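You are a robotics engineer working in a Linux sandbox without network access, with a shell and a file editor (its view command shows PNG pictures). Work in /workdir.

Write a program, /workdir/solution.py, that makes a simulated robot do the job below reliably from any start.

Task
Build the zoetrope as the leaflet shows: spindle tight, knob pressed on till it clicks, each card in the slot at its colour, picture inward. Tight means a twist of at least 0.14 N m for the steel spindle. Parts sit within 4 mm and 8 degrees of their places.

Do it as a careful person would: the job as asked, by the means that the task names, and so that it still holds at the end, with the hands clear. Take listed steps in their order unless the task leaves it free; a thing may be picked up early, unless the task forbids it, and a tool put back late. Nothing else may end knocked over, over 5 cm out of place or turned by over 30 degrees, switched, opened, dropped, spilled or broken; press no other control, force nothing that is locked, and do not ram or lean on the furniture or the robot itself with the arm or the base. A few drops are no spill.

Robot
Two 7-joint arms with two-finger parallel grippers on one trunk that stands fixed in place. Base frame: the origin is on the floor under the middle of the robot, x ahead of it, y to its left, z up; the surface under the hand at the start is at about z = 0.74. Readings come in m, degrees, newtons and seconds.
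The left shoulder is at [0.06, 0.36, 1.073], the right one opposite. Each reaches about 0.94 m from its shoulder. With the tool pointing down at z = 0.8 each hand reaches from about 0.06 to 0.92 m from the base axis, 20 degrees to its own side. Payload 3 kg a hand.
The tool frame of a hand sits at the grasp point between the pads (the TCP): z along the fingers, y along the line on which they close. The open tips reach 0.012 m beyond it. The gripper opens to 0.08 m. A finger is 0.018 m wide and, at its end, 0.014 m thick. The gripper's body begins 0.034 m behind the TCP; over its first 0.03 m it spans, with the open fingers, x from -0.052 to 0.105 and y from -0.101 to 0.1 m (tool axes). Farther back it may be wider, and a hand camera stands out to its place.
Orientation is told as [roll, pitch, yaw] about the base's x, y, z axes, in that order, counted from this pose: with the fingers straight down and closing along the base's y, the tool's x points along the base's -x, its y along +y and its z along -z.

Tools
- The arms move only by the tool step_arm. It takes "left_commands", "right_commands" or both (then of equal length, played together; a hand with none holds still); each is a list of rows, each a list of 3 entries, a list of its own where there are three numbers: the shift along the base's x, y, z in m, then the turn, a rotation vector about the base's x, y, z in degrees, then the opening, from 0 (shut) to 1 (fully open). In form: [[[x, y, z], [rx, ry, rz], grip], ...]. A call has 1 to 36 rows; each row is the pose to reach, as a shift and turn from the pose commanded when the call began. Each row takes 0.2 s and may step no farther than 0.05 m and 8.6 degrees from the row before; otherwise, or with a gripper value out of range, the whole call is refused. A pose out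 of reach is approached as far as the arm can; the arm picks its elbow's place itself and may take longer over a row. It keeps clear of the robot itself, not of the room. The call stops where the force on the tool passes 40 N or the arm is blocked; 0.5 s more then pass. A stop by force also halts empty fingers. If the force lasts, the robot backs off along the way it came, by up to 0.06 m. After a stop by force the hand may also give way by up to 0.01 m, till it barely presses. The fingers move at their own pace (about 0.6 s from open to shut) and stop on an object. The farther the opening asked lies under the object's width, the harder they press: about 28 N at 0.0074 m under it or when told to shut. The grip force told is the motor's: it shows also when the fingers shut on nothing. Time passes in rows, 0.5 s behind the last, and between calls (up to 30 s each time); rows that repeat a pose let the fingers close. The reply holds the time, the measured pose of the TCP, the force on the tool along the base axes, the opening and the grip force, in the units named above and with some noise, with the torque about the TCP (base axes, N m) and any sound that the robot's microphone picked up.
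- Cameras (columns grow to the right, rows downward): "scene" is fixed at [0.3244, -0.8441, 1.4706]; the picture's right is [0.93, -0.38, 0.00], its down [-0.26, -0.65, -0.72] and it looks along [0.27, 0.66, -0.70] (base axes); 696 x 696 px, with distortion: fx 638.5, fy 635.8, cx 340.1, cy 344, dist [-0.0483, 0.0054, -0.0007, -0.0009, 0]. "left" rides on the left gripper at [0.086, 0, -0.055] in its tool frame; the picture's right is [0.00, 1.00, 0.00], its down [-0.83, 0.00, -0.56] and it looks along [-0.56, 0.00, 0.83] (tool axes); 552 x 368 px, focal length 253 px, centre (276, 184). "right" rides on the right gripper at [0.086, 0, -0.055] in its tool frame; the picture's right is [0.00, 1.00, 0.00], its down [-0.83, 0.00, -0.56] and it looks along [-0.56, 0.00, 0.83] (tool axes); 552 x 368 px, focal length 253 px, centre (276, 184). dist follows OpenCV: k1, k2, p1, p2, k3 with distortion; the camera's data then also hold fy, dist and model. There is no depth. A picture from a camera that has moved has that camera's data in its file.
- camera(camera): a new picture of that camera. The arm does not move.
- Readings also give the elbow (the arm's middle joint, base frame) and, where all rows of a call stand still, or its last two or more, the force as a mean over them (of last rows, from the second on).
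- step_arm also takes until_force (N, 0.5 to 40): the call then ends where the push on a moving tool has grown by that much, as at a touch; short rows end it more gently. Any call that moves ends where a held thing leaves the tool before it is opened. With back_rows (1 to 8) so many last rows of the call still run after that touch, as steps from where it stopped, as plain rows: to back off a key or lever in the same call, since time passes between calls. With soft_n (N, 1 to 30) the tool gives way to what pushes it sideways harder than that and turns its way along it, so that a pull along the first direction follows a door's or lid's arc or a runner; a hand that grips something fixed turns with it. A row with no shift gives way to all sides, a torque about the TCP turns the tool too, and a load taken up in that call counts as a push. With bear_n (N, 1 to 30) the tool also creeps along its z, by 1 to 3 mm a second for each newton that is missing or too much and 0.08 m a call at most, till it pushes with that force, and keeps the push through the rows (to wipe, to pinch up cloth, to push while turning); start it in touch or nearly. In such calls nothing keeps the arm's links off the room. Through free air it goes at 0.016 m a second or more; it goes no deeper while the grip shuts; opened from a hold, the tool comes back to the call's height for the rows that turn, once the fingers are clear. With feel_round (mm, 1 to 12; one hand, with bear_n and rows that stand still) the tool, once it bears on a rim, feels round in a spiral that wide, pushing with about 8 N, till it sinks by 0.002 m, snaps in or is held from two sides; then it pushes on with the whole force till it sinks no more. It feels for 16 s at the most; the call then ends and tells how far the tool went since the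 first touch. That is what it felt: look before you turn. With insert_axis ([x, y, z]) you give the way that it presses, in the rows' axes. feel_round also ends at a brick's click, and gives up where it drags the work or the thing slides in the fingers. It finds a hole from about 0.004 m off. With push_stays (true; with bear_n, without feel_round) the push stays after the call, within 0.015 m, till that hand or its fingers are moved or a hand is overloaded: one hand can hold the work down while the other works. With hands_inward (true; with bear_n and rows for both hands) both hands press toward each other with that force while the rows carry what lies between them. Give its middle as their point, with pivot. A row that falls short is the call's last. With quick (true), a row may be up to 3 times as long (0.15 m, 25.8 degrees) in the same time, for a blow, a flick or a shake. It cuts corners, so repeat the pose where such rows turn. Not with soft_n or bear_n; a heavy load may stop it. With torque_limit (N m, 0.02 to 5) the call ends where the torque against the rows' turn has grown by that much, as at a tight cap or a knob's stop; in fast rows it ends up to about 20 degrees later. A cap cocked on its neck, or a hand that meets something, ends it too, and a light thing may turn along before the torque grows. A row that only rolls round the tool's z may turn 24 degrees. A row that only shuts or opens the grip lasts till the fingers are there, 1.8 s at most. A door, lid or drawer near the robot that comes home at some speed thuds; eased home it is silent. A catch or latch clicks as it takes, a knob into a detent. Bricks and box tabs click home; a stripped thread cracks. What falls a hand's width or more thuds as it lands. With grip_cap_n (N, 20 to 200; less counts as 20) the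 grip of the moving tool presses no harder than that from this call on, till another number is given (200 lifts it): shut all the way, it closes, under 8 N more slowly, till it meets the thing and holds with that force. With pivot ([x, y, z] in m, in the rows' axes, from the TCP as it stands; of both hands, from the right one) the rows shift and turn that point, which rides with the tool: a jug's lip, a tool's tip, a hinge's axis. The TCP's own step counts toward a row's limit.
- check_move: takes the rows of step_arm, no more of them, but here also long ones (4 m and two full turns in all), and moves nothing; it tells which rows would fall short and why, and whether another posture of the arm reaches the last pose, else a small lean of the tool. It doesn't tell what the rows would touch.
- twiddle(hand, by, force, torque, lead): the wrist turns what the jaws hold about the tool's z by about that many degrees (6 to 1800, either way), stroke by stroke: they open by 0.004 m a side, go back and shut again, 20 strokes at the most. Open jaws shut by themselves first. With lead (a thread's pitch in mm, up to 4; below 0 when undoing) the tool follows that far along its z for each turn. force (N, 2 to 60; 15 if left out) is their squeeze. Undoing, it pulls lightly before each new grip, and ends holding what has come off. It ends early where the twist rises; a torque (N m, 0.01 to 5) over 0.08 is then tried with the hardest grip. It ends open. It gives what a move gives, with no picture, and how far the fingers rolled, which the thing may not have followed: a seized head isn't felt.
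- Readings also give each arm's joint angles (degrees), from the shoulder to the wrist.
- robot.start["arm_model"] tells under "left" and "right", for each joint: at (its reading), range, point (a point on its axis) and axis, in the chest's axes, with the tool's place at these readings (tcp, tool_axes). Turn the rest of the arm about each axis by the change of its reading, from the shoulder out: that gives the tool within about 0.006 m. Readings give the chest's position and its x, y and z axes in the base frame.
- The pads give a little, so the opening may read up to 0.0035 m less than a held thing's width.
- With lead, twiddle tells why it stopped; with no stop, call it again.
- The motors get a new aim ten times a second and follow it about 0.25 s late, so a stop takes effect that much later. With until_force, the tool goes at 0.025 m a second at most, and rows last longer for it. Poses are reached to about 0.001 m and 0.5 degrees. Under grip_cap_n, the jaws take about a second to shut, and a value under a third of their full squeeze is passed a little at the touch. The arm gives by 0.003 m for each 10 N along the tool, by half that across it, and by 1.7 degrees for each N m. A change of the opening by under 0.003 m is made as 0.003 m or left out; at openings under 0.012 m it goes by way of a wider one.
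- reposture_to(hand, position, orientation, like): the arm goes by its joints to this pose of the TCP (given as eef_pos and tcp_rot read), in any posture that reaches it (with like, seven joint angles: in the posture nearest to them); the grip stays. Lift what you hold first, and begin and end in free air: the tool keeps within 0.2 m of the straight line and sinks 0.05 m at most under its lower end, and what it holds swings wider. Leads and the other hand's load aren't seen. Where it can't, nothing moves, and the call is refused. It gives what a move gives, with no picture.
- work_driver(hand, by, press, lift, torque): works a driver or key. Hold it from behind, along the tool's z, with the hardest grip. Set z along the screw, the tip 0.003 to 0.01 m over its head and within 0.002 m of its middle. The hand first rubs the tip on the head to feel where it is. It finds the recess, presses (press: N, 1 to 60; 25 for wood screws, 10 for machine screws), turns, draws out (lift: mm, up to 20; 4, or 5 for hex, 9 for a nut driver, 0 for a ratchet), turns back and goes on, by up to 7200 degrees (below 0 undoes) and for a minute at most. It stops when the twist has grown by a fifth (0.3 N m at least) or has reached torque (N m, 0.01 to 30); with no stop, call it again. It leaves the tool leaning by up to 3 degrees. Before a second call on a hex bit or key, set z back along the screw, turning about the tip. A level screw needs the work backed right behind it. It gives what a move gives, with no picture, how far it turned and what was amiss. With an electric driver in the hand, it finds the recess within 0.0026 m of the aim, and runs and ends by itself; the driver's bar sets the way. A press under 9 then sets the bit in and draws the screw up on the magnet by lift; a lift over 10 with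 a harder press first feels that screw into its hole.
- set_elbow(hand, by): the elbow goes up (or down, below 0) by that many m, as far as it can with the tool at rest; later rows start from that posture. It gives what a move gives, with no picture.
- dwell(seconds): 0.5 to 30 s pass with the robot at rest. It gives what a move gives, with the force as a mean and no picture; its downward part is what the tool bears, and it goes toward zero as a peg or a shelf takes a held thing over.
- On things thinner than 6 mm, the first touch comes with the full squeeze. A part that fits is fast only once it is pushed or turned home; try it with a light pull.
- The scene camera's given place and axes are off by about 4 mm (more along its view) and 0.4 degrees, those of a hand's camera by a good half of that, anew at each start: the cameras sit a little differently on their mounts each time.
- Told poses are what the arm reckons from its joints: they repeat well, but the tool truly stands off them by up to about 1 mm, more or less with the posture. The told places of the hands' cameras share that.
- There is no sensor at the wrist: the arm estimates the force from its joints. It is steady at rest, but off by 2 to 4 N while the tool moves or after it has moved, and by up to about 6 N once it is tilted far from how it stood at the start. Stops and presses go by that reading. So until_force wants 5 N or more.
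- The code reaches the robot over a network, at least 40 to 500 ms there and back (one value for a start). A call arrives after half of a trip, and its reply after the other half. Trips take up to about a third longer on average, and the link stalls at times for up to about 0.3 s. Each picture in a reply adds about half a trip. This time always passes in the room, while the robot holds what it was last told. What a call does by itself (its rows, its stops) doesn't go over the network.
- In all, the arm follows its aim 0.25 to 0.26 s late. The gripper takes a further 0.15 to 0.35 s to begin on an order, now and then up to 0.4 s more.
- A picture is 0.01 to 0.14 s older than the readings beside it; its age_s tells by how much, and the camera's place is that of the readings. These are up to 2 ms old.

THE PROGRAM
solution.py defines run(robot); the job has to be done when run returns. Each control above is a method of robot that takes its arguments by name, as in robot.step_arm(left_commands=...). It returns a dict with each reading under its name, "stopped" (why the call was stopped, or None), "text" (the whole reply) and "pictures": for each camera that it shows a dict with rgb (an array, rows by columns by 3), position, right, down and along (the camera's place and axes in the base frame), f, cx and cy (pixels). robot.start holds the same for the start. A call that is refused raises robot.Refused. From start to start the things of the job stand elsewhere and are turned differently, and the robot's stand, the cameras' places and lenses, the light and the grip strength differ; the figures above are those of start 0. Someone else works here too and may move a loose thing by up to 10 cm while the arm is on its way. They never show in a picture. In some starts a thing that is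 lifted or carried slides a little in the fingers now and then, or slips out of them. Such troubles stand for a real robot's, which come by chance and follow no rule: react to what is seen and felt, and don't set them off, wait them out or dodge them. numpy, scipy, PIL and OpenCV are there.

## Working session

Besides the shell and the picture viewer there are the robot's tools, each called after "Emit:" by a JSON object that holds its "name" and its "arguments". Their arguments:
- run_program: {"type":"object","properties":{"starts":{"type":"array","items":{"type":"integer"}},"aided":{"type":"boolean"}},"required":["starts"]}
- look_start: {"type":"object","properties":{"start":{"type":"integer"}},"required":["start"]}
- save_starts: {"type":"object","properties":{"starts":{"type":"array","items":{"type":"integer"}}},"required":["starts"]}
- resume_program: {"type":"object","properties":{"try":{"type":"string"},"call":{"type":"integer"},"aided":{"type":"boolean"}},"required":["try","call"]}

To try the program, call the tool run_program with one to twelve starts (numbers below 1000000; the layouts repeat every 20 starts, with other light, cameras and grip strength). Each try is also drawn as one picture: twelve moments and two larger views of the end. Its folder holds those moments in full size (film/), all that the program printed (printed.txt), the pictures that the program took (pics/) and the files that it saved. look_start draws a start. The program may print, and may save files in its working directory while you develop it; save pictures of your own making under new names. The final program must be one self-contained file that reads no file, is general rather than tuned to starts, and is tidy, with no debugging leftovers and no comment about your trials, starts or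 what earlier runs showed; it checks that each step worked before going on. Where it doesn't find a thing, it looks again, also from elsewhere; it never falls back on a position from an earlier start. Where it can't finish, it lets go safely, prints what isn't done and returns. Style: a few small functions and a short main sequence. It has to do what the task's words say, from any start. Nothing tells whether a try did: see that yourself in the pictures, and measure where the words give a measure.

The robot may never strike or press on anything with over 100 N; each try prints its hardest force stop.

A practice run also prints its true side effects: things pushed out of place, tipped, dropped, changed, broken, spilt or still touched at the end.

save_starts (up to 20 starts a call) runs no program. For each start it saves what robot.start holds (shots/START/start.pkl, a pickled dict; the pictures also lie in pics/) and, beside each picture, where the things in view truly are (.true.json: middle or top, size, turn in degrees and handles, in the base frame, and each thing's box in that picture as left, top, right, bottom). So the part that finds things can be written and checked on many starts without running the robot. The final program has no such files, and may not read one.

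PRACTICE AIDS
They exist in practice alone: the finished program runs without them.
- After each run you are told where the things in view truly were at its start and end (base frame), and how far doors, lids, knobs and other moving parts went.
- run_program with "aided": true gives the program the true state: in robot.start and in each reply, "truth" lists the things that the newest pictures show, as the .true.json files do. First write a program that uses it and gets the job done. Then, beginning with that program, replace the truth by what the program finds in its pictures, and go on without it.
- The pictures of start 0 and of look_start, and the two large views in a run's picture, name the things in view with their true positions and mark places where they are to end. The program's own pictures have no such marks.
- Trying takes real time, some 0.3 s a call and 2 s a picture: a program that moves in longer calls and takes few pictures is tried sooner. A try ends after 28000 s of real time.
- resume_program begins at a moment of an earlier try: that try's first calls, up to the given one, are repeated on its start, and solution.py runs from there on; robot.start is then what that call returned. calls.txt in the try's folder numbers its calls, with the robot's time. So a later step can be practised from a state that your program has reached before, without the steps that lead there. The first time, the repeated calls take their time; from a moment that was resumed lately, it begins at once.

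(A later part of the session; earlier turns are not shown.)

```bash
cd /workdir && cat sol/65_fallen.py sol/70_steps.py sol/90_main.py
```

```text
SHOVES = [(180, 60, 0.806), (0, -47, 0.812)]  # a hand at the dish's rim: its yaw from the push, pitch and height


def look_for_card(bench, colour, place, span):
    """The best find of a fallen card about a place, in three pictures taken toward the work."""
    arms = bench.arms[::1 if place[1] > bench.foot.pos[1] - 0.03 else -1]
    arm = bench.use(max(arms, key=lambda arm: min(arm.spare(place + 0.2 * UP), 0.0)))
    easy, arm.gap = arm.easy_yaw(place), 0.0
    yaw = easy + np.clip(wrapped(heading(bench.foot.pos - place) - easy), -105, 105)
    views = [arm.look_at(place, yaw + side, 10, 0.31) for side in (-50, 0, 50)]
    hiding = [card.at(CARD.sway) for card in bench.upright_cards()]
    return spot_fallen([view.without(hiding) for view in views], place, span, colour, bench.dish)


def find_card(bench, colour):
    """Find a fallen card where it is expected, or else search the table, the nearest parts first."""
    known = [(bench.fallen.pop(colour), 0.06)] if colour in bench.fallen else []
    near = known[0][0] if known else np.r_[bench.foot.pos[:2] + [0, 0.11], BOARD]
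    places = sorted([near, *area((0.42, 0.7), (-0.3, 0.6), BOARD, 0.27)], key=lambda place: apart(place, near))
    for place, span in known + [(place, 0.15) for place in places]:
        card = look_for_card(bench, colour, place, span)
        if card.score > 0.7 * SURE[FALLEN] and apart(card.pos, place) > 0.04:
            card = look_for_card(bench, colour, card.pos, 0.03)
        if card.score > SURE[FALLEN]:
            bench.fallen[colour] = card.pos
            return card
    raise Blocked("the card is not to be found")


def find_edge(bench):
    """Measure the table's left edge at the end of the lane, from other sides too if it does not show."""
    arm, shifts = bench.use(bench.left), np.arange(-0.2, 0.2, 0.002)[:, None] * [0, 1, 0]
    trials = [Part(TABLE_EDGE, [LANE, 0.68, TABLE], turned(yaw)) for yaw in range(-12, 13, 2)]
    for side in (0, 40, -40):
        views = [arm.look_at(np.array([LANE, y, TABLE]), side, 20, 0.31) for y in (0.58, 0.72)]
        edge = ranked(scan(trial, views, shifts) for trial in trials)[0]
        if edge.score > SURE[TABLE_EDGE]:
            return fit(edge, views, [0, 0.002, 0, 0, 0, 2])
    raise Blocked("the table's edge is not to be seen")


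def surroundings(bench, part, *but):
    """Points on what stands near a fallen part, with the leaflet as a slope behind it."""
    leaflet = area((0, 0.12), (-0.4, 0.6), 0, 0.01) @ [[1, 0, 1.5], [0, 1, 0], [0, 0, 0]]
    cloud = np.vstack([bench.obstacles(*but)[::2], leaflet + [max(0.8, part.pos[0] + 0.04), 0, TABLE]])
    return cloud[apart(cloud, part.pos) < 0.45]


def workable(arm, cloud, places, angles, gap):
    """Whether the arm reaches all of some poses with its hand clear of the points."""
    return all(0.015 < arm.spare(pos, ang) < 0.5 and abs(ang[0] - arm.easy_yaw(pos)) < 162
               and clearance(cloud, pos, ang, gap) > 0.003 for pos, ang in zip(places, np.resize(angles, (99, 3))))


def take_card(bench, card):
    """Take a card by its faces if an end stands up free or juts over the table's edge. Tells whether it did."""
    end, ways = card_end(card, UP), []
    if end.axis[2] > 0.85:
        cloud, approach = surroundings(bench, card), np.outer([0, 0.025, 0.05], end.axis)
        ways = [(arm, grip) for arm in bench.arms for grip in grips(arm, end)
                if workable(arm, cloud, grip.pos + approach, grip.ang, grip.gap)]
    elif bench.edge:
        outward = bench.edge.rot[:, 1]
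        end = card_end(card, outward)
        if end.axis @ outward > 0.94 and (end.pos - bench.edge.pos) @ outward > 0.023:
            end = Part(CARD, [*end.pos[:2], TABLE + 0.001], turned(heading(end.axis), 90))
            ways = [(bench.left, grip) for grip in grips(bench.left, end) if grip.ang[2] < 0]
    for arm, grip in ways[:1]:
        bench.use(arm).go(grip.pos + 0.05 * end.axis, grip.ang, grip.gap, over=0.96)
        grasp(arm, end, grip, lift=0.1)
    return bool(ways)


def slides(bench, card):
    """Shifts and turns that bring a lying card on: along the lane and endwise over the table's edge, or to the lane."""
    if card.pos[0] < LANE + 0.06:
        bench.edge = bench.edge or find_edge(bench)
        outward = bench.edge.rot[:, 1]
        shift = (bench.edge.pos - 0.013 * outward - card.pos) * [1, 1, 0]
        turn = wrapped(2 * (heading(outward) - heading(card.axis))) / 2
        if abs(turn) > 15 + 450 * np.linalg.norm(shift):  # it turns with the fingers only while it slides
            shift = -0.1 * outward
        length = min(np.linalg.norm(shift), 0.22)
        yield length * unit(shift), np.clip(turn, -450 * length, 450 * length)
    merit = lambda shift: (0.5 * min(abs((card.pos + shift - bench.foot.pos)[1]), 0.16)
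                           - abs(card.pos[0] + shift[0] - LANE) - 0.1 * np.linalg.norm(shift))
    shifts = [length * turned(way)[:, 0] for way in range(0, 360, 15) for length in np.arange(0.04, 0.23, 0.03)]
    yield from ((shift, 0) for shift in sorted(shifts, key=merit)[::-1] if merit(shift) > merit(0 * UP) + 0.01)


def way_is_free(cloud, card, shift, turn):
    """Whether nothing new comes to stand out over a card as it slides."""
    def over(share, margin):
        x, y, z = ((cloud - card.pos - share * shift) @ turned(share * turn) @ card.rot).T
        height = x * np.sign(card.rot[2, 0])
        return (0.003 < height) & (height < 0.027) & (abs(y) < 0.018 + margin) & (abs(z) < 0.042 + margin)

    return not any((over(share, 0.002) & ~over(0, 0.01)).any() for share in np.linspace(0.1, 1, 10))


def presses(bench, card, cloud):
    """The poses at which a hand's shut fingers can bear on the lowest parts of a card, the plainest first."""
    spots = card.at(np.outer([0, -0.028, 0.028], UP))
    for pitch in (0, -14, 40):
        for spot in spots[spots[:, 2] < spots[:, 2].min() + 0.003]:
            for arm in sorted(bench.arms, key=lambda arm: apart(arm.shoulder, spot)):
                for side in sorted(range(-150, 151, 15), key=abs):
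                    ang = np.array([arm.easy_yaw(spot) + side, pitch, 0])
                    pos = spot - frame(*ang) @ [-0.009 * np.sign(pitch), 0, 0.012]
                    if workable(arm, cloud, pos + np.outer([0, 0.025, 0.05, 0.1], UP), ang, 0.0):
                        yield arm, pos, ang


def drag(arm, pos, ang, shift, turn):
    """Bear lightly on a card with the shut fingers and draw it along."""
    arm.go(pos + 0.02 * UP, ang, 0.0, over=0.94)
    if not arm.move(pos - 0.008 * UP, step=0.001, until_force=5):
        raise Mishap("the fingers find no card")
    pressed = arm.pos - 0.003 * UP
    arm.plan(pressed, step=0.001).move(pressed + shift, ang + [turn, 0, 0], step=0.007, turn=4)
    arm.plan(arm.pos + 0.02 * UP, step=0.01).free(arm.above(0.94))


def slide_card(bench, card, colour):
    """Slide a lying card one stretch toward the table's edge. Tells whether there was a way."""
    cloud, shares = surroundings(bench, card), np.linspace(1, 0, 10)[:, None]
    starts = list(presses(bench, card, cloud)) if abs(card.axis[2]) < 0.45 and card.pos[2] < 0.78 else []
    for shift, turn in slides(bench, card) if starts else []:
        for arm, pos, ang in starts if way_is_free(cloud, card, shift, turn) else []:
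            if workable(arm, cloud, np.r_[pos + shares * shift, [pos + shift + 0.04 * UP]],
                        ang + np.r_[shares, [[1]]] * [turn, 0, 0], 0.0):
                bench.fallen[colour] = card.pos + shift
                drag(bench.use(arm), pos, ang, shift, turn)
                return True
    return False


def shove_work(bench, part):
    """Push the work away from a part beside it, with the open fingers on the dish's rim. Tells whether it could."""
    foot = bench.foot.pos
    cloud = np.vstack([surroundings(bench, part, FOOT, DISH), part.at(part.shape.hull())])
    others, sides = cloud[apart(cloud, foot) > 0.11], sorted(range(-75, 76, 15), key=abs)
    for limit, side, arm, (yaw, pitch, height) in product((0.01, 0.045), sides, bench.arms, SHOVES):
        push = turned(heading(foot - part.pos) + side)[:, 0]
        goal, start = foot + 0.06 * push, np.r_[(foot - 0.115 * push)[:2], height]
        ahead, ang = others[(others - foot) @ push > 0], (wrapped(heading(push) + yaw, arm.easy_yaw(start)), pitch, 0)
        if (bench.remoteness(goal) < limit and (apart(ahead, goal) > np.where(ahead[:, 2] > 0.79, 0.12, 0.072)).all()
                and workable(arm, cloud, start + np.outer([0, 0.04, 0.08], UP), ang, 0.06)
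                and workable(arm, others, start + np.outer([0.04, 0.08], push), ang, 0.06)):
            bench.use(arm).go(start, ang, 0.06, over=0.98)
            arm.touch(start + 0.078 * push, 20)
            arm.plan(arm.pos - 0.02 * push, step=0.01).free(arm.pos - 0.02 * push + 0.17 * UP)
            return True
    return False


def retrieve(bench, colour):
    """Get a fallen card into a hand. It may be held only by its faces, so one that lies flat is slid to the edge."""
    for _ in range(20):
        if colour not in bench.fallen or apart(bench.fallen[colour], bench.foot.pos) < 0.3:
            find_base(bench)
        card = find_card(bench, colour)
        if take_card(bench, card):
            del bench.fallen[colour]
            return
        beside = 0.06 < apart(card.pos, bench.foot.pos) < 0.17 and card.pos[2] < 0.795
        if not slide_card(bench, card, colour) and not (beside and shove_work(bench, card)):
            break
    raise Blocked("the fallen card is not to be got at")


def place_foot(bench):
    """Draw the foot nearer if it stands too far for the hands to work all round it."""
    arm = bench.use(bench.right)
    if not holder(bench):
        if bench.remoteness(bench.foot.pos) < 0:
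            return
        find_base(bench)
        pick(bench, arm, bench.foot, [])
    cloud, places = bench.obstacles(FOOT)[::3], area((0.5, 0.74), (-0.15, 0.16), TABLE, 0.01)
    room = [min(np.min(apart(cloud, place) - 0.065 - (cloud[:, 2] > 0.8) * 0.05), 0.04)
            - max(bench.remoteness(place) + 0.03, 0) - 0.05 * apart(place, bench.foot.pos) for place in places]
    carry(arm, places[np.argmax(room)] + 0.015 * UP, arm.ang[0], over=0.83)
    arm.touch(arm.pos - 0.02 * UP, 8)
    bench.foot = Part(FOOT, [*arm.carried().pos[:2], TABLE])
    release(arm, 0.07, 0.07)


def over_base(bench, arm, height, yaw):
    """Carry the held part over the spindle's place, and measure both there. Returns that place."""
    carry(arm, bench.foot.pos * [1, 1, 0] + height * UP, yaw)
    view = arm.look()
    regard(arm, view)
    return watch_base(bench, view)


def stroke(arm, middle):
    """Turn the gripped spindle clockwise through the wrist's range, bearing down on it."""
    arm.move(ang=(middle - 155, *arm.ang[1:]), turn=8.3 if abs(arm.ang[1]) > 0.01 else 23, bear_n=12)


def start_spindle(bench, spindle):
    """Set the spindle's stub in the foot and give it a first turn, so that the thread catches."""
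    arm = fetch(bench, spindle)
    middle, caught = arm.easy_yaw(bench.foot.pos), SEATS["spindle"] + THREAD
    axis = over_base(bench, arm, 0.83, middle + 155)
    if abs(upright(arm, 0)[1]) > 20:
        put_down(bench, spindle.name)
        raise Mishap("the spindle has swivelled in the fingers")
    lower(arm, axis + (caught - 0.003) * UP, middle + 155, caught + 0.0015, 0.006)
    stroke(arm, middle)
    if arm.carried().pos[2] > caught:
        arm.move(ang=(middle + 155, *arm.ang[1:]))
        raise Mishap("the spindle's thread does not catch")
    release(arm, 0.026, 0.05)


def screw_spindle(bench):
    """Screw the spindle down by its shaft, stroke by stroke, till its collar lies on the foot."""
    arm, height = bench.use(bench.nearest()), SEATS["spindle"] + THREAD
    middle, (rise, gap) = arm.easy_yaw(bench.foot.pos), HOLD[SPINDLE]
    for _ in range(12):
        arm.go(bench.foot.pos * [1, 1, 0] + (height + rise) * UP, [arm.ang[0]], gap)
        arm.free(ang=[middle + 155], turn=23)
        view = arm.look()
        axis = watch_base(bench, view)
        spindle = scan(Part(SPINDLE, axis), [view], np.outer(SEATS["spindle"] + np.arange(-0.001, 0.01, 0.0003), UP))
        before, height = height, fit(spindle, [view], [0, 0, 0.001, 0, 0, 0], reaches=(3, 2)).pos[2]
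        arm.free(axis + (height + rise) * UP)
        shut_on(arm, spindle, SPINDLE.width)
        arm.held, start = None, arm.tcp[2]  # it is fast in the foot, not a load to be lifted
        stroke(arm, middle)
        stalled = before - height < 0.3 * PITCH or start - arm.tcp[2] > 2.2 * PITCH
        arm.jaws(gap)
        if stalled and height < SEATS["spindle"] + 0.0035:
            return arm.free(arm.above(0.92))
    raise Mishap("the spindle does not screw down")


def tighten_spindle(bench):
    """Turn the spindle by its collar, with a grip that slips once it is tight, till three strokes bear that out."""
    arm = bench.use(bench.right)
    arm.go(bench.foot.pos * [1, 1, 0] + 0.9 * UP, [arm.easy_yaw(bench.foot.pos) + 100], 0.048)
    collar, cloud = watch_base(bench, arm.look()) + 0.7915 * UP, bench.obstacles(FOOT, SPINDLE)
    room = lambda yaw: min(0.01, *[clearance(cloud, collar, (yaw - turn, 55), 0.048) for turn in range(0, 76, 25)])
    yaw = max(arm.easy_yaw(collar) + np.arange(135, 60, -15), key=room)
    back = collar - 0.05 * frame(yaw, 55)[:, 2]
    arm.go(back, (yaw, 55), over=0.9)
    twists = []
    tight = lambda: len(twists) > 2 and np.mean(twists[-3:]) > 0.17
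    while len(twists) < 9 and not tight():
        start = yaw - 15 * (len(twists) // 3)  # how well the pads bite depends on how they meet the collar
        arm.free(collar, (start, 55), step=0.012)
        arm.jaws(0.0, grip_cap_n=min(24 + 4 * len(twists), 40))
        if not 0.024 < arm.width < 0.031:
            break
        arm.plan(collar - 0.007 * UP, step=0.002).move(ang=(start - 45, 55), turn=4, hold=2)
        loaded = arm.torque[2]
        arm.move(gap=0.048, hold=2)
        twists.append(loaded - arm.torque[2])
    arm.jaws(0.048, grip_cap_n=200)
    arm.plan(arm.pos - 0.05 * arm.axes[:, 2], step=0.015).free([*arm.pos[:2] - 0.05 * arm.axes[:2, 2], 0.92])
    if not tight():
        raise Mishap("the spindle does not feel tight")


def fit_ring(bench, ring):
    """Thread the ring on the spindle and let it go just over the collar."""
    arm = fetch(bench, ring)
    yaw = heading(bench.foot.pos - arm.shoulder)
    axis = over_base(bench, arm, 0.87, yaw)
    lower(arm, axis + (SPINDLE_TIP - 0.031 - arm.held.pos[2]) * UP, yaw, SPINDLE_TIP + 0.005, 0.01)
    release(arm, 0.04, 0.06)


def fit_dish(bench):
    """Thread the dish on the spindle, its first slot to the rack. It hides the foot, so it has to be felt to rest."""
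    if holder(bench):
        find_base(bench)
    arm = fetch(bench, DISH)
    turn = wrapped(arm.ang[0] + FEED - heading(arm.carried().rot[:, 0]) - arm.easy_yaw(bench.foot.pos))
    yaw = arm.easy_yaw(bench.foot.pos) + np.clip(turn, -160, 160)
    carry(arm, bench.foot.pos * [1, 1, 0] + 0.86 * UP, yaw)
    regard(arm)
    if not lower(arm, bench.foot.pos * [1, 1, 0] + (SEATS["dish"] - 0.006) * UP, yaw, SPINDLE_TIP, 0.01):
        raise Mishap("the dish finds no spindle")
    release(arm, 0.05, 0.09)


def fit_knob(bench, knob):
    """Set the knob on the spindle's tip, as far as it goes lightly."""
    arm = fetch(bench, knob)
    yaw = heading(bench.foot.pos - arm.shoulder)
    axis = over_base(bench, arm, 0.885, yaw)
    lower(arm, axis + SEATS["knob"] * UP, yaw, SPINDLE_TIP + 0.009, 0.003)
    release(arm, 0.04, 0.06)


def press_knob(bench):
    """Press on the knob with the shut fingers till it clicks."""
    arm = bench.use(bench.nearest())
    arm.go(bench.foot.pos * [1, 1, 0] + 0.91 * UP, [heading(bench.foot.pos - arm.shoulder)], 0.0)
    home = watch_base(bench, arm.look()) + (SEATS["knob"] + 0.009 + 0.012) * UP
    arm.free(home + 0.008 * UP)
    for depth in np.arange(0.002, 0.021, 0.002):
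        if not arm.clicked and arm.force[2] < 31:
            arm.move(home - depth * UP, step=0.0015, hold=2)
    arm.free(arm.above(0.91), gap=0.04)
    if not arm.clicked:
        raise Mishap("the knob does not click")


def unrack(bench, colour):
    """Take a card from the rack, after a look at its face, so that the wrist is at ease there and at its slot."""
    arm, index = bench.use(bench.left), bench.cards[colour]
    place, slot = racked(bench.rack, index), slot_of(bench.dish, colour)
    turn = heading(slot.rot[:, 0]) - heading(place.rot[:, 0])
    strain = lambda yaw: max(abs(yaw - arm.easy_yaw(place.pos)), abs(wrapped(yaw + turn - arm.easy_yaw(slot.pos))))
    choice = np.argmin([strain(grip.ang[0]) for grip in grips(arm, place)])
    grip = grips(arm, place)[choice]
    arm.go(grip.pos + 0.05 * UP - 0.055 * place.rot[:, 0], grip.ang, grip.gap)
    view = arm.look()
    rack = follow(bench.rack, [view], 0.01)
    place = racked(rack, index)
    card = ranked(follow(card, [view], 0.004) for card in leaning(place, (-2, 0, 2)))[0]
    seen = rack.score > SURE[RACK] and card.score > SURE[CARD]
    if not seen or colour not in name_cards({index: card}, [view], list(bench.cards)):
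        del bench.cards[colour]
        raise Mishap(f"the {colour} card is no longer where it was")
    bench.rack, place.pos[:2] = rack, card.at(-0.075 * UP)[:2]
    grip = grips(arm, place)[choice]
    if ball(card, view)[0] < BALL:
        arm.free(arm.pos + 0.11 * place.rot[:, 0])
        if ball(card, arm.look())[0] > ball(card, view)[0]:
            place.rot = place.rot @ turned(180)
    grasp(arm, place, grip, lift=0.03)
    if scan(rack, [arm.look()], grid(0.003, 0.001)).score < 0.5 * rack.score:
        arm.touch(grip.pos + 0.001 * UP, 15)
        release(arm, grip.gap, 0.05)
        raise Mishap(f"the {colour} card sticks in the rack")
    del bench.cards[colour]
    return arm


def fetch_card(bench, colour):
    """Get a card into a hand by its top end, from the rack or from where it has fallen. Returns that arm."""
    if not holder(bench):
        if colour not in bench.cards:
            survey_cards(bench)
        if colour in bench.cards:
            return unrack(bench, colour)
        retrieve(bench, colour)
    for _ in range(3):
        arm = holder(bench)
        if arm:
            show_card(bench, arm)
            if arm.held.axis[2] < 0:
                return bench.use(arm)
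            hand_over(bench, arm)
    raise Mishap("the card does not come the right way up")


def fit_card(bench, colour):
    """Stand a card in the slot at its colour, and turn the dish by it till the next slot faces the rack."""
    arm = fetch_card(bench, colour)
    yaw_at = lambda slot: wrapped(heading(slot.rot[:, 0]) - 90 * np.sign(arm.held.rot[1, 0]), arm.easy_yaw(slot.pos))
    slot = slot_of(bench.dish, colour)
    carry(arm, slot.pos + 0.035 * UP, yaw_at(slot), over=0.98)
    axis = watch_base(bench, arm.look())
    slot = slot_of(bench.dish, colour)
    lower(arm, slot.pos, yaw_at(slot), SEATS["card"] + 0.013, 0.004)
    turn = wrapped(FEED + 30 - heading(slot.rot[:, 0]))
    if 0 < turn < 70 and colour != list(COLOURS)[-1] and arm.ang[0] + turn < arm.easy_yaw(slot.pos) + 160:
        arm.circle(axis, turn)
        bench.dish = Part(DISH, bench.dish.pos, turned(turn) @ bench.dish.rot)
    release(arm, 0.016, 0.04)


def looks_over(bench, height):
    """Pictures from right over the work, from up to three sides."""
    arm = bench.nearest()
    turn = 60 * np.sign(arm.easy_yaw(bench.foot.pos) - arm.ang[0])
    for yaw in arm.ang[0] + turn * np.arange(3):
        over = max(height - 0.025, min(arm.pos[2], 0.92))
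        bench.use(arm).go(bench.foot.pos * [1, 1, 0] + height * UP, [yaw], over=over)
        yield arm.look()


def check_small(bench, shape):
    """Make sure that the spindle, ring or knob sits on the work's axis."""
    heights = np.arange(-0.001, 0.002 if shape is RING else 0.011, 0.001)
    shifts = np.vstack([grid(0.001, 0.001) + height * UP for height in heights])
    for view in looks_over(bench, SEATS[shape.name] + 0.085):
        if not see_base(bench, view):
            find_base(bench)
        elif scan(Part(shape, [*bench.foot.pos[:2], SEATS[shape.name]]), [view], shifts, 1.0).score > 0.45:
            del bench.guesses[shape]
            return
    raise Mishap(f"the {shape.name} is not in its place")


def check_dish(bench):
    for view in looks_over(bench, 0.91):
        dish = spot_dish([view], bench.foot.pos + grid(0.02, 0.004), SEATS["dish"])
        if dish.score > SURE[DISH] and apart(dish.pos, bench.foot.pos) < 0.004:
            return remember(bench, dish)
    raise Mishap("the dish is not in its place")


def check_card(bench, colour):
    """Make sure that a card stands in its slot, its picture inward."""
    for view in looks_over(bench, 0.945):
        if not see_base(bench, view):
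            find_base(bench)
            continue
        leans = leaning(slot_of(bench.dish, colour), range(-7, 8))
        card = ranked(scan(card, [view], grid(0.001, 0.001), 1.0) for card in leans)[0]
        if card.score > SURE[CARD] and ball(card, view)[0] > BALL:
            return
    raise Mishap(f"the {colour} card is not in its slot")


def recover(bench):
    """After a mishap, take the hands up into free air; one without a load opens first."""
    holder(bench)
    for arm in bench.arms:
        if arm.pos[2] < 0.9:
            if not arm.held and arm.gap < 0.015:
                arm.jaws(arm.width + 0.015, grip_cap_n=200)
            arm.plan(arm.pos + 0.02 * UP, step=0.01).free(arm.above(0.94))
        arm.unwind(60)


def succeeds(bench, name, action, *args):
    """Do something; after a mishap, tell of it and take the hands up."""
    try:
        action(bench, *args)
        return True
    except (Mishap, ValueError, bench.robot.Refused) as mishap:  # a fit to no edges at all is a ValueError
        print(f"{name}: {mishap}")
    with suppress(Mishap, bench.robot.Refused):
        recover(bench)
    return False


def attempt(bench, name, step, check=None, *args):
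    """Do a step, starting it anew till it has worked. Tells whether it is done."""
    try:
        for _ in range(6):
            done = succeeds(bench, name, step, *args)
            if check and not holder(bench):
                done = succeeds(bench, name, check, *args)
            if done:
                bench.built.append(name)
                return True
    except Blocked as reason:
        print(f"{name}: {reason}")
    succeeds(bench, name, put_down, name)
    return False


def run(robot):
    bench = Bench(robot)
    steps = [("survey", survey), ("foot", place_foot),
             ("right camera", calibrate, None, bench.right), ("left camera", calibrate, None, bench.left),
             ("spindle", start_spindle, check_small, SPINDLE), ("screwing", screw_spindle),
             ("tightening", tighten_spindle), ("ring", fit_ring, check_small, RING), ("dish", fit_dish, check_dish),
             ("knob", fit_knob, check_small, KNOB), ("click", press_knob)]
    cards = [(colour, fit_card, check_card, colour) for colour in COLOURS]
    if all(attempt(bench, *step) for step in steps):
        for card in 3 * cards:  # a fallen card may come free only once others are out of the way
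            if card[0] not in bench.built:
                attempt(bench, *card)
    for arm in bench.arms:
        succeeds(bench, "parking", lambda _: arm.park())
    missing = [name for name, *_ in steps + cards if name not in bench.built]
    print("Not done: " + ", ".join(missing) if missing else "The zoetrope is built.")
```

```bash
cd /workdir && cat dev/x10.py && cat dev/hook1.py && cat dev/off.py && cat dev/mk3.sh && cat dev/t_rec.py | head -50
```

```text
# practice harness: let go of small parts and the dish somewhere on their carry
import random
STOP_AFTER='knob'; DROPPED=set(); WHICH=(SPINDLE,RING,DISH,KNOB)
_carry=carry
def carry(arm,goal,yaw,over=0.92):
    sh=arm.held.shape
    if sh not in WHICH or sh in DROPPED: return _carry(arm,goal,yaw,over)
    DROPPED.add(sh); share=random.Random(f'{Dev.start}{sh.name}').random()
    ang=np.array(upright(arm,yaw)); pos=goal-frame(*ang)@arm.held.pos
    if arm.pos[2]<.915: arm.plan([*arm.pos[:2],.92])
    arm.plan([*pos[:2],.92],ang).plan(pos,hold=1)
    n=len(arm.queue); k=int(1+share*(n-6)); g0=arm.width+.012
    arm.queue=[(p,a,g if i<k else g0) for i,(p,a,g) in enumerate(arm.queue)][:k+5]
    arm.play(); arm.held=None; arm.resync(); arm.jaws(0.0); arm.look(); log('DROP',sh.name,k,n,arm.tcp,'->',tc(sh.name),'foot',Dev.bench.foot.pos)
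    raise Mishap('test drop')


# ---- dev hook
import os, sys, pickle, time, traceback
np.set_printoptions(precision=4,suppress=True,linewidth=250)
LOG=open('log.txt','a') if os.path.exists('printed.txt') else sys.stdout
def log(*a): print(*a,file=LOG,flush=True)
class Dev: truth=None; n=0; calls=0; t=0; known={}
class Spy:
    def __init__(s,robot): s._r=robot; s.start=robot.start; s.Refused=robot.Refused; Dev.truth=robot.start.get('truth'); Dev.last=robot.start
    def __getattr__(s,name):
        f=getattr(s._r,name)
        def g(**k):
            r=f(**k); Dev.calls+=1
            if r.get('truth'): Dev.truth=r['truth']
            if 'left_eef_pos' in r:
                Dev.last=r; Dev.t=r['t']
                ex=[l[:200] for l in r['text'].split('\n') if not l.startswith(('left','right','chest','t:','stops so','stopped','truth'))]
                if ex and any(ex): log('      text',Dev.calls,ex,r.get('heard'))
                for kk in r:
                    if 'out of reach' in kk:
                        h=kk.split()[0]; log('      REACH',Dev.calls,h,r[kk][:230],r[h+'_eef_pos'],r[h+'_tcp_rot'],r[h+'_joint angles'])
                for h in ('left','right'):
                    a=getattr(getattr(Dev,'bench',None),h,None)
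                    if a is not None and a.held and r.get('truth'):
                        ax=frame(*r[h+'_tcp_rot'][::-1]); tcp=np.array(r[h+'_eef_pos'])
                        c=[t for t in r['truth'] if t['name'].split()[-1]==a.held.shape.name]
                        if c:
                            t=min(c,key=lambda t:np.linalg.norm(t['centre']-tcp)); rel=(t['centre']-tcp)@ax; o=Dev.known.get(h)
                            if 'release' not in [f.name for f in traceback.extract_stack()[-8:]] and o and o[0]==t['name'] and o[2]==Dev.calls-1 and np.linalg.norm(rel-o[1])>.002: log('      SLIDE',Dev.calls,t['name'][:8],((rel-o[1])*1000).round(1),'tilt',t['tilt'],'z',tcp[2],traceback.extract_stack()[-4].name,traceback.extract_stack()[-5].name)
                            Dev.known[h]=(t['name'],rel,Dev.calls)
                if name=='reposture_to': log('      swing',Dev.calls,k['hand'][0],np.round(k['position'],2),np.round(r[k['hand']+'_joint angles']).astype(int),traceback.extract_stack()[-4].name)
                fr=[f.name for f in traceback.extract_stack()]
                if any(v in fr for v in VERBOSE):
                    h='left' if 'left_commands' in k else 'right'; tr={t['name'].split()[-1]:t for t in Dev.truth or []}
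                    log('      .',Dev.calls,fr[-4:-2][0],h[0],r[h+'_eef_pos'],r[h+'_tcp_rot'],'w',r[h+'_width'],'F',r[h+'_contact_force'],'T',r[h+'_ft_torque'][2],[tr[n]['yaw'] for n in ('foot','spindle') if n in tr])
                if r['stopped'] and "row's line" not in r['stopped']: log('      STOP',Dev.calls,r['stopped'][:200])
            if name=='camera':
                c=k['camera']; d=dict(r['pictures'][c]); a=getattr(Dev.bench,c)
                d.update(read={k:v for k,v in Dev.last.items() if k not in('pictures','text','arm_model','truth')},truth=Dev.truth,cam=c,mount=a.mount,shifts=a.shifts[:12],held=a.held and (a.held.shape.name,a.held.pos,a.held.rot),call=Dev.calls)
                tag=sys._getframe(2).f_code.co_name; tag=sys._getframe(3).f_code.co_name if tag=='look_at' else tag
                pickle.dump(d,open(f'p{Dev.n:03d}_{c}_{tag}.pkl','wb')); Dev.n+=1
            return r
        return g
TO={'foot':-.017,'spindle':-.021,'dish':-.015,'card':.042}
def terr(p):
    if p is None: return 'None'
    s=f'{p.shape.name} {p.pos} s{p.score:.2f}'
    c=[t for t in Dev.truth or [] if p.shape.name in t['name'].split()[-1:]]
    if c:
        o=p.pos-TO.get(p.shape.name,0)*p.axis; t=min(c,key=lambda t:np.linalg.norm(t['centre']-o)); s+=f" err{((o-t['centre'])*1000).round(1)} tilt{t['tilt']}"
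    return s
def wrap(name,after):
    f=globals()[name]
    def g(*a,**k):
        r=f(*a,**k)
        try: log('  ',f'#{Dev.calls} p{Dev.n-1}',name,after(r,*a))
        except Exception: log(traceback.format_exc())
        return r
    globals()[name]=g
wrap('survey_parts',lambda r,b,*a:'\n      '.join([terr(b.foot),terr(b.dish)]+[terr(g[0])+' '+str([round(float(p.score),2) for p in g[1:]]) for g in b.guesses.values() if g]))
wrap('survey_cards',lambda r,b,*a:' '.join(f'{n[:3]}{c}' for n,c in b.cards.items())+f' rack {b.rack.pos} {b.rack.score:.2f}')
wrap('calibrate',lambda r,b,a:f'{terr(b.foot)} {(a.mount[:3]*1000).round(1)} {np.degrees(a.mount[3:]).round(2)}')
wrap('inspect',lambda r,*a:terr(r[0]))
wrap('shut_on',lambda r,a,p,w:f'{terr(p)} w{a.width} ang{a.ang.round()} held{(a.held.pos*1000).round(1)}')
wrap('watch_base',lambda r,b,v:terr(b.dish if 'dish' in b.built else b.foot))
wrap('lower',lambda r,a,g,*x:f'{terr(a.carried())} above{(a.carried().pos[2]-g[2])*1000:.1f} F{a.force}')
_regard=regard
def regard(arm,view=None):
    if arm.held.shape is CARD: return
    h=arm.held; e=terr(arm.carried()); _regard(arm,view)
    log('  ',f'#{Dev.calls} p{Dev.n-1} regard',e[e.find('err'):],'->',terr(arm.carried()),f'{arm.looks.score:.2f}','d',((arm.held.pos-h.pos)*1000).round(1),'pitch',round(upright(arm,0)[1],1))
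_attempt=attempt
_lower=lower
def lower(arm,goal,*a):
    try: return _lower(arm,goal,*a)
    except Mishap:
        if arm.held: log('   lower failed',terr(arm.carried()),goal,arm.force,arm.joints)
        raise
def attempt(bench,name,*a):
    if name in bench.built: return True
    Dev.bench=bench; log(f'== {name} #{Dev.calls} t{Dev.t} real{time.time()-Dev.t0:.0f}'); save_state(bench,name)
    r=_attempt(bench,name,*a)
    if name==STOP_AFTER: raise SystemExit
    return r
def print(*a,file=None,**k):
    import builtins
    if sys.exc_info()[0] and issubclass(sys.exc_info()[0],ValueError) and not issubclass(sys.exc_info()[0],Dev.robot.Refused): LOG.write(traceback.format_exc())
    if file is None: builtins.print(*a); log('!!',f'#{Dev.calls}',*a)
    else: builtins.print(*a,file=file,**k)
FALLEN.name='fallen'; TABLE_EDGE.name='edge'
SH={s.name:s for s in (FOOT,SPINDLE,RING,KNOB,DISH,CARD,RACK,FALLEN,TABLE_EDGE)}
class Pk(pickle.Pickler):
    def persistent_id(s,o):
        if isinstance(o,Spy): return ('robot',)
        if isinstance(o,(Turned,Dish,Card,Rack,Polygon)): return ('shape',o.name)
        if isinstance(o,type) and o.__name__ in ('Part','Arm','Bench','Grip'): return ('cls',o.__name__)
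class Up(pickle.Unpickler):
    def persistent_load(s,p): return Dev.robot if p[0]=='robot' else SH[p[1]] if p[0]=='shape' else globals()[p[1]]
def save_state(b,name):
    for a in b.arms: a.reply={k:v for k,v in a.reply.items() if k not in('pictures','arm_model')}
    with open(f'state_{Dev.calls}.st','wb') as f: Pk(f).dump(b)
def T(n): return next((t for t in Dev.truth if t['name'].startswith(n) or t['name'].endswith(n)),None)
def st(a,tag): log(tag,a.side[0],'t',Dev.t,a.tcp,np.array(a.reply[a.side+'_tcp_rot']),'w',a.width,'F',a.force)
def tc(n): t=T(n); return t and (t['centre'],t['yaw'],t['tilt'])
STOP_AFTER=RESUME=None
VERBOSE=[]
wrap('show_card',lambda r,b,a:terr(a.carried())+str(a.held.pos))
_sp=ball
def ball(card,view,*a):
    r=_sp(card,view,*a); log('   pic',sys._getframe(1).f_code.co_name,terr(card),np.round(r,3)); return r
def fal(c,colour):
    t=T(colour+' zoe'); return f'{c.pos} s{c.score:.2f} h{heading(c.axis):.0f} az{c.axis[2]:.2f} nz{c.rot[2,0]:.2f}'+(f" err{((c.pos-t['centre'])*1000).round(1)} tilt{t['tilt']}" if t else '')
wrap('look_for_card',lambda r,b,c,p,s:f'{np.round(p[:2],2)} {s} '+fal(r,c))
wrap('find_edge',lambda r,b:f'{r.pos} {heading(r.rot[:,0]):.1f} s{r.score:.2f}')
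wrap('drag',lambda r,a,p,g,s,t:f'{a.side} {p} {g.round()} {s} {t:.0f}')
wrap('shove_work',lambda r,b,c:str(r))
wrap('picture_way',lambda r,c,v:f'{r} s{c.score:.2f}')
wrap('tighten_spindle',lambda r,b:str([tc('spindle'),tc('foot')]))
_run=run
def run(robot):
    Dev.t0=time.time()
    Dev.robot=Spy(robot)
    global RESUME
    Dev.start=int(os.getcwd().split('start')[-1]) if 'start' in os.getcwd() else -1
    if robot.start['t']>0 and not RESUME:
        import glob
        for d in sorted(glob.glob(f'/workdir/runs/*_start{Dev.start}'))[::-1]:
            if os.path.exists(d+'/calls.txt') and not RESUME:
                for l in open(d+'/calls.txt'):
                    w=l.split()
                    if len(w)>2 and w[0].isdigit() and abs(float(w[1])-robot.start['t'])<.35 and os.path.exists(f'{d}/state_{w[0]}.st'): RESUME=(os.path.basename(d),int(w[0]))
        log('resume',RESUME,robot.start['t'])
    if RESUME:
        b=Up(open('/workdir/runs/%s/state_%d.st'%RESUME,'rb')).load(); Dev.calls=RESUME[1]; Dev.bench=b
        b.__dict__.setdefault('edge',None); b.__dict__.setdefault('fallen',{}); [setattr(a,'home',np.array([.38,-.38*a.sign,.99])) for a in b.arms]
        for a in b.arms: a.joints=np.array(robot.start[a.side+'_joint angles']) if a.side+'_joint angles' in robot.start else a.joints
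        Bench.__new__=lambda c,r:b; Bench.__init__=lambda s,r:None
    try: _run(Dev.robot)
    except SystemExit: pass
    except Exception: log(traceback.format_exc()); raise
    log('end',Dev.t,Dev.calls,time.time()-Dev.t0)
# offline helpers: exec the solution parts, load pickles as Views
import sys,glob,pickle,os,time,numpy as np,cv2
os.chdir('/workdir')
for _f in sorted(glob.glob('sol/*.py')): exec(compile(open(_f).read(),_f,'exec'))
np.set_printoptions(precision=4,suppress=True,linewidth=200)
class FArm:
    def __init__(s,side): s.side=side; s.shifts=[]; s.mount=np.zeros(6)
ARMS={}
def load(f):
    d=pickle.load(open(f,'rb')); h=d['cam']; key=(os.path.dirname(f).split('_')[-1],h)
    a=ARMS.setdefault(key,FArm(h)); r=d['read']
    a.tcp=np.array(r[h+'_eef_pos']); a.axes=frame(*r[h+'_tcp_rot'][::-1]); a.width=r[h+'_width']
    if 'mount' in d: a.mount=d['mount']; a.shifts=list(d['shifts'])
    v=View(a,d); v.d=d; v.name=os.path.basename(f)[:-4]; v.rgb=d['rgb']; v.tcp,v.tool=a.tcp,a.axes; return v
def loads(pat):
    vs=[load(f) for f in sorted(glob.glob('runs/'+pat+'.pkl'))]
    for v in vs: v.mount=None
    return vs
def truth(vs,n):
    for v in vs[::-1]:
        for t in v.d['truth'] or []:
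            if t['name'].endswith(n) or t['name'].startswith(n+' '): return t
def crop(v,P,pts=None,half=.03,size=300,txt=''):
    c=v.project(np.array(P)); h=half*v.focal/np.linalg.norm(np.array(P)-v.eye); s=size/(2*h)
    M=np.array([[s,0,size/2-s*c[0]],[0,s,size/2-s*c[1]]]); im=cv2.warpAffine(np.ascontiguousarray(v.rgb[...,::-1]),M,(size,size),flags=cv2.INTER_CUBIC)
    if pts is not None:
        for q in v.project(pts): cv2.circle(im,tuple(np.int32(np.round((M@[*q,1])*16)).tolist()),16,(0,255,0),-1,cv2.LINE_AA,4)
    cv2.putText(im,txt or v.name,(3,12),0,.4,(0,255,255),1); return im
def sheet(ims,cols,out):
    H=max(i.shape[0] for i in ims);W=max(i.shape[1] for i in ims); S=np.zeros((H*((len(ims)+cols-1)//cols),W*cols,3),np.uint8)
    for k,i in enumerate(ims): S[k//cols*H:k//cols*H+i.shape[0],k%cols*W:k%cols*W+i.shape[1]]=i if i.ndim==3 else i[...,None]
    cv2.imwrite('v/'+out+'.png',S)
def cal(s,h):
    vs=loads(f'018_start{s}/p*{h}_cal')
    if vs: fit(Part(FOOT,np.r_[truth(vs,'foot')['centre'][:2],.74]),vs,[.01,.01,0,0,0,0],calibrate=vs[0].arm,reaches=(10,6,4,3,2,2))
SH={s.name:s for s in (FOOT,SPINDLE,RING,KNOB,DISH,CARD)}
def held(v):
    n,p,r=v.d['held']; return Part(SH[n],v.tcp+v.tool@p,v.tool@r)
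def get(run,*ns): return [loads(f'{run}/p{n:03d}*')[0] for n in ns]
def show(v,part,half=.03,size=300): return crop(v,part.pos,part.outline(v)[0][::2],half,size,v.name[:24])
import json
def png(f,width=0.0,arm=None):
    d=json.load(open(f[:-4]+'.json')); d['rgb']=cv2.imread(f)[...,::-1].copy()
    for k in ('position','right','down','along'): d[k]=np.array(d[k],float)
    a=arm or FArm('left'); cam=np.array([d['right'],d['down'],d['along']]).T
    loc=np.array([[0,1,0],[-SIGHT[2],0,SIGHT[0]],SIGHT]).T
    a.axes=cam@loc.T; a.tcp=d['position']-a.axes@CAMERA; a.width=width
    v=View(a,d); v.rgb=d['rgb']; v.name=os.path.basename(f)[:-4]; v.tcp,v.tool=a.tcp,a.axes; return v
#!/bin/bash
# mk3.sh [extra.py...] : solution = sol/* + hook + extras
cd /workdir; cat sol/*.py dev/hook1.py "$@" > solution.py; python -m py_compile solution.py
exec(open('dev/off.py').read())
TO={'spindle':.021,'dish':.015}
def err(p,vs):
    t=truth(vs,p.shape.name); return f"{p.shape.name} s{p.score:.2f} err{((p.at([0,0,TO[p.shape.name]])-t['centre'])*1000).round(1)} tilt {np.degrees(np.arccos(p.axis[2])):.1f} true {t['tilt']}"
def groups(run,tag,n):
    fs=sorted(glob.glob(f'runs/{run}/p*_{tag}.pkl')); return [fs[i:i+n] for i in range(0,len(fs),n)]
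class B: built=[]
for s,p0 in ((205,40),(208,30),(213,30),(217,42)):
    run=f'051_start{s}'; fs=[f for f in sorted(glob.glob(f'runs/{run}/p*_right_sweep.pkl')) if int(os.path.basename(f)[1:4])>p0][:6]
    vs=[load(f) for f in fs]; B.foot=Part(FOOT,np.r_[truth(vs,'foot')['centre'][:2],TABLE]); B.dish=Part(DISH,np.r_[truth(vs,'dish')['centre'][:2],BOARD])
    t0=time.time(); f=spot_loose(B,SPINDLE,vs,area((0.39, 0.82), (-0.62, 0.16), 0.76, 0.002),6)
    print(s,'survey',err(f[0],vs),[round(float(q.score),2) for q in f[1:]],f'{time.time()-t0:.0f}s')
    fs=[f for f in sorted(glob.glob(f'runs/{run}/p*_inspect.pkl')) if int(os.path.basename(f)[1:4])>p0-4]
    for i in range(0,min(len(fs),16),2):
        vs=[load(f) for f in fs[i:i+2]]; t=truth(vs,'spindle')
        mid=vs[0].eye+.19*vs[0].axes[:,2]
        if t and apart(np.array(t['centre']),mid)<.07:
            f=spot_loose(B,SPINDLE,vs,np.r_[mid[:2],.765]+grid(.12,.002),3); print('   inspect',vs[0].name[:4],err(f[0],vs),[round(float(q.score),2) for q in f[1:]])
for s in (202,206,211):
    run=f'051_start{s}'
    fs=sorted(glob.glob(f'runs/{run}/p*_right_sweep.pkl'))[-18:]
    for i in (0,6):
        vs=[load(f) for f in fs[i:i+6]]; t0=time.time()
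        print(s,'survey',err(spot_loose_dish(vs,area((0.42, 0.86), (-0.64, 0.16), 0, 0.006)),vs),f'{time.time()-t0:.0f}s')
    fs=sorted(glob.glob(f'runs/{run}/p*_inspect.pkl'))[-8:]
    for i in (0,4):
        vs=[load(f) for f in fs[i:i+2]]; mid=vs[0].eye+.19*vs[0].axes[:,2]
        print('   inspect',err(spot_loose_dish(vs,mid+grid(.12,.005)),vs))
```

```bash
cd /workdir && ls runs/044_start101 | head -80; ls runs/044_start101 | grep looks_over | head -20; head -60 runs/044_start101/log.txt
```

```text
calls.txt
film
film.png
log.txt
p000_right_sweep.pkl
p001_right_sweep.pkl
p002_right_sweep.pkl
p003_right_sweep.pkl
p004_right_sweep.pkl
p005_right_sweep.pkl
p006_left_sweep.pkl
p007_left_sweep.pkl
p008_left_sweep.pkl
p009_left_sweep.pkl
p010_right_calibrate.pkl
p011_right_calibrate.pkl
p012_right_calibrate.pkl
p013_right_calibrate.pkl
p014_right_calibrate.pkl
p015_right_calibrate.pkl
p016_left_calibrate.pkl
p017_left_calibrate.pkl
p018_left_calibrate.pkl
p019_left_calibrate.pkl
p020_left_calibrate.pkl
p021_left_calibrate.pkl
p022_right_inspect.pkl
p023_right_inspect.pkl
p024_right_pick.pkl
p025_right_regard.pkl
p026_right_regard.pkl
p027_left_regard.pkl
p028_left_over_base.pkl
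p029_left_looks_over.pkl
p030_left_screw_spindle.pkl
p031_left_screw_spindle.pkl
p032_left_screw_spindle.pkl
p033_left_screw_spindle.pkl
p034_left_screw_spindle.pkl
p035_left_screw_spindle.pkl
p036_left_screw_spindle.pkl
p037_right_tighten_spindle.pkl
p038_right_inspect.pkl
p039_right_inspect.pkl
p040_right_pick.pkl
p041_right_regard.pkl
p042_right_over_base.pkl
p043_right_looks_over.pkl
p044_right_inspect.pkl
p045_right_inspect.pkl
p046_right_pick.pkl
p047_right_regard.pkl
p048_right_regard.pkl
p049_right_looks_over.pkl
p050_right_inspect.pkl
p051_right_inspect.pkl
p052_right_pick.pkl
p053_right_regard.pkl
p054_right_over_base.pkl
p055_right_looks_over.pkl
p056_right_press_knob.pkl
p057_left_unrack.pkl
p058_left_unrack.pkl
p059_left_fit_card.pkl
p060_left_looks_over.pkl
p061_left_unrack.pkl
p062_left_unrack.pkl
p063_left_fit_card.pkl
p064_left_looks_over.pkl
p065_left_unrack.pkl
p066_left_unrack.pkl
p067_left_fit_card.pkl
p068_left_looks_over.pkl
p069_left_unrack.pkl
p070_left_unrack.pkl
p071_left_fit_card.pkl
p072_left_looks_over.pkl
p073_left_unrack.pkl
p074_left_unrack.pkl
p075_left_fit_card.pkl
p029_left_looks_over.pkl
p043_right_looks_over.pkl
p049_right_looks_over.pkl
p055_right_looks_over.pkl
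p060_left_looks_over.pkl
p064_left_looks_over.pkl
p068_left_looks_over.pkl
p072_left_looks_over.pkl
p076_left_looks_over.pkl
p080_left_looks_over.pkl
p084_left_looks_over.pkl
p088_left_looks_over.pkl
p092_left_looks_over.pkl
p096_left_looks_over.pkl
p100_left_looks_over.pkl
p104_left_looks_over.pkl
== survey #0 t0 real0
      swing 2 l [0.38 0.38 0.99] [ -3 -36   0 165   0  50  -3] park
   #14 p5 survey_parts foot [ 0.6582 -0.0114  0.74  ] s0.78 err[-0.8 -1.4  0. ] tilt0
      dish [ 0.6561 -0.3358  0.758 ] s0.85 err[-0.9 -0.8  0. ] tilt0
      spindle [ 0.5037 -0.1543  0.7561] s0.46 err[-2.4 -1.8  0.9] tilt101 [0.45, 0.28, 0.27, 0.23, 0.17]
      ring [ 0.5234 -0.2581  0.763 ] s0.78 err[-1.6 -0.1  0. ] tilt0 [0.27, 0.2, 0.18, 0.18, 0.1]
      knob [ 0.534  -0.3981  0.767 ] s0.78 [0.29, 0.24, 0.16, 0.13, 0.12]
      swing 16 r [ 0.38 -0.38  0.99] [ -3 -36   0 165   0  50  -3] park
   #24 p9 survey_cards whi0 blu1 red2 ora3 bro4 gre5 tea6 bla7 pur8 pin9 yel10 gre11 rack [0.6188 0.3642 0.758 ] 0.70
== foot #24 t49.4 real125
      swing 26 l [0.38 0.38 0.99] [ -3 -36   0 165   0  50  -3] park
== right camera #26 t59.8 real135
   #38 p15 calibrate foot [ 0.6593 -0.01    0.74  ] s0.85 err[0.3 0.  0. ] tilt0 [ 0.1  1.3 -0.4] [-0.19  0.15 -0.27]
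== left camera #38 t76.7 real159
      swing 40 r [ 0.38 -0.38  0.99] [ -4 -35   0 165   0  50  -4] park
   #52 p21 calibrate foot [ 0.6596 -0.0105  0.74  ] s0.84 err[ 0.6 -0.5  0. ] tilt0 [ 0.7 -1.2 -2.9] [-0.13 -0.14  0.01]
== spindle #52 t99.9 real190
      swing 54 l [0.38 0.38 0.99] [ -3 -35   0 165   0  50  -4] park
   #58 p23 inspect spindle [ 0.5056 -0.1535  0.7557] s0.46 err[-0.6 -1.5 -0.3] tilt101
   #63 p24 shut_on spindle [ 0.5059 -0.1532  0.7558] s0.52 err[-0.2 -0.7  0.6] tilt101 w0.0136 ang[-75.   0. -11.] held[ 0.  -0.  17.6]
   #64 p25 regard err[-0.1 -0.7  0.6] tilt101 -> spindle [ 0.506  -0.1532  0.7558] s0.00 err[-0.1 -0.7  0.6] tilt101 0.53 d [0. 0. 0.] pitch 172.9
      swing 67 r [ 0.51 -0.15  1.03] [  8   0  16 123   2  68  98] go
   #69 p26 regard err[0.  0.4 0.8] tilt90 -> spindle [ 0.4988 -0.0196  1.0244] s0.00 err[-1.1  0.4  2.1] tilt90 0.53 d [ 1.1  0.  -1.5] pitch 177.1
      swing 71 l [0.38 0.38 0.99] [ -3 -36   0 165   0  50  -4] park
      swing 72 l [0.5  0.15 0.99] [ -57   31   56  139   80   80 -155] hand_over
   #75 p26 shut_on spindle [ 0.4988 -0.0196  1.0244] s0.00 err[-1.1  0.4  2.1] tilt89 w0.0075 ang[ -90. -102.    0.] held[ 7.1 -0.  36.3]
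   #76 p27 regard err[-0.4  0.4  2.1] tilt89 -> spindle [ 0.4996 -0.0196  1.0244] s0.00 err[-0.4  0.4  2.1] tilt89 0.37 d [0. 0. 0.] pitch -11.3
      swing 81 r [ 0.38 -0.38  0.99] [ -3 -36  -1 165  -1  50  -3] park
      swing 82 l [0.55 0.12 1.04] [ 20   2   6 121   0  57  26] hand_over
   #84 p28 regard err[-0.   2.7  0.4] tilt1 -> spindle [ 0.6591 -0.0103  0.8294] s0.00 err[-0.   2.7  0.4] tilt1 0.37 d [0. 0. 0.] pitch -11.3
   #84 p28 watch_base foot [ 0.6592 -0.0106  0.74  ] s0.68 err[ 0.2 -0.6  0. ] tilt0
   #87 p28 lower spindle [ 0.6595 -0.0109  0.7916] s0.00 err[0.4 3.1 0.6] tilt1 above5.1 F[-0.7  0.7  0.1]
== screwing #93 t184.9 real320
   #97 p30 watch_base foot [ 0.6603 -0.0103  0.74  ] s0.56 err[ 0.3 -0.3  0. ] tilt0
   #99 p30 shut_on spindle [ 0.6603 -0.0103  0.7887] s0.54 err[ 0.3 -0.3  0.7] tilt0 w0.0075 ang[78.  0.  0.] held[-0.7 -0.  37.2]
   #106 p31 watch_base foot [ 0.6606 -0.0104  0.74  ] s0.54 err[ 0.6 -0.4  0. ] tilt0
   #108 p31 shut_on spindle [ 0.6606 -0.0104  0.7875] s0.51 err[ 0.6 -0.4  0.5] tilt0 w0.0075 ang[78.  0.  0.] held[-0.  -0.  36.9]
   #115 p32 watch_base foot [ 0.6606 -0.0105  0.74  ] s0.54 err[ 0.6 -0.5  0. ] tilt0
   #117 p32 shut_on spindle [ 0.6606 -0.0105  0.7866] s0.51 err[ 0.6 -0.5  0.6] tilt0 w0.0075 ang[78.  0.  0.] held[ 0.4 -0.  37. ]
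   #124 p33 watch_base foot [ 0.6608 -0.0105  0.74  ] s0.53 err[-0.2 -0.5  0. ] tilt0
   #126 p33 shut_on spindle [ 0.6608 -0.0105  0.7857] s0.53 err[-0.2 -0.5  0.7] tilt0 w0.0075 ang[78.  0.  0.] held[ 0.3 -0.  36.5]
   #133 p34 watch_base foot [ 0.6607 -0.0106  0.74  ] s0.54 err[-0.3 -0.6  0. ] tilt0
   #135 p34 shut_on spindle [ 0.6607 -0.0106  0.7845] s0.53 err[-0.3 -0.6  0.5] tilt0 w0.0075 ang[78.  0.  0.] held[ 0.1 -0.  37.1]
   #142 p35 watch_base foot [ 0.661  -0.0106  0.74  ] s0.53 err[ 0.  -0.6  0. ] tilt0
   #144 p35 shut_on spindle [ 0.661  -0.0106  0.7833] s0.53 err[0.  0.4 0.3] tilt0 w0.0075 ang[78.  0.  0.] held[ 0.3 -0.  37.1]
   #151 p36 watch_base foot [ 0.6611 -0.0109  0.74  ] s0.54 err[0.1 0.1 0. ] tilt0
   #153 p36 shut_on spindle [ 0.6611 -0.0109  0.7818] s0.54 err[ 0.1  0.1 -0.2] tilt0 w0.0075 ang[78.  0.  0.] held[ 0.5 -0.  37.1]
== tightening #157 t295.1 real461
      swing 159 l [0.38 0.38 0.99] [ -4 -35   0 165   0  50  -3] park
   #162 p37 watch_base foot [ 0.6617 -0.0104  0.74  ] s0.63 err[-0.3  0.6  0. ] tilt0
   #177 p37 tighten_spindle [([0.661, -0.011, 0.802], 17.0, 0), ([0.661, -0.011, 0.757], -45.0, 0)]
== ring #177 t349.8 real517
      swing 182 r [ 0.49 -0.24  1.03] [ 16 -19   1 147  -9  44  46] go
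   #184 p39 inspect ring [ 0.5256 -0.2569  0.763 ] s0.75 err[0.6 1.1 0. ] tilt0
   #189 p40 shut_on ring [ 0.5257 -0.2573  0.763 ] s0.79 err[ 0.7 -0.3  0. ] tilt0 w0.0228 ang[0. 0. 0.] held[ 0.  -0.   7.8]
   #190 p41 regard err[ 0.7 -0.2  0. ] tilt0 -> ring [ 0.5257 -0.2572  0.763 ] s0.00 err[ 0.7 -0.2  0. ] tilt0 0.64 d [0. 0. 0.] pitch 0.0
   #193 p42 regard err[1.2 0.7 1.1] tilt0 -> ring [ 0.6621 -0.0104  0.8683] s0.00 err[ 1.1  0.6 -0.7] tilt0 0.66 d [0.1 0.  1.8] pitch 0.0
   #193 p42 watch_base foot [ 0.6615 -0.0104  0.74  ] s0.59 err[0.5 0.6 0. ] tilt0
   #196 p42 lower ring [ 0.6617 -0.0103  0.7996] s0.00 err[ 0.7  0.7 -0.4] tilt0 above0.2 F[-1.3  1.3 -0.8]
== dish #200 t391.4 real569
```

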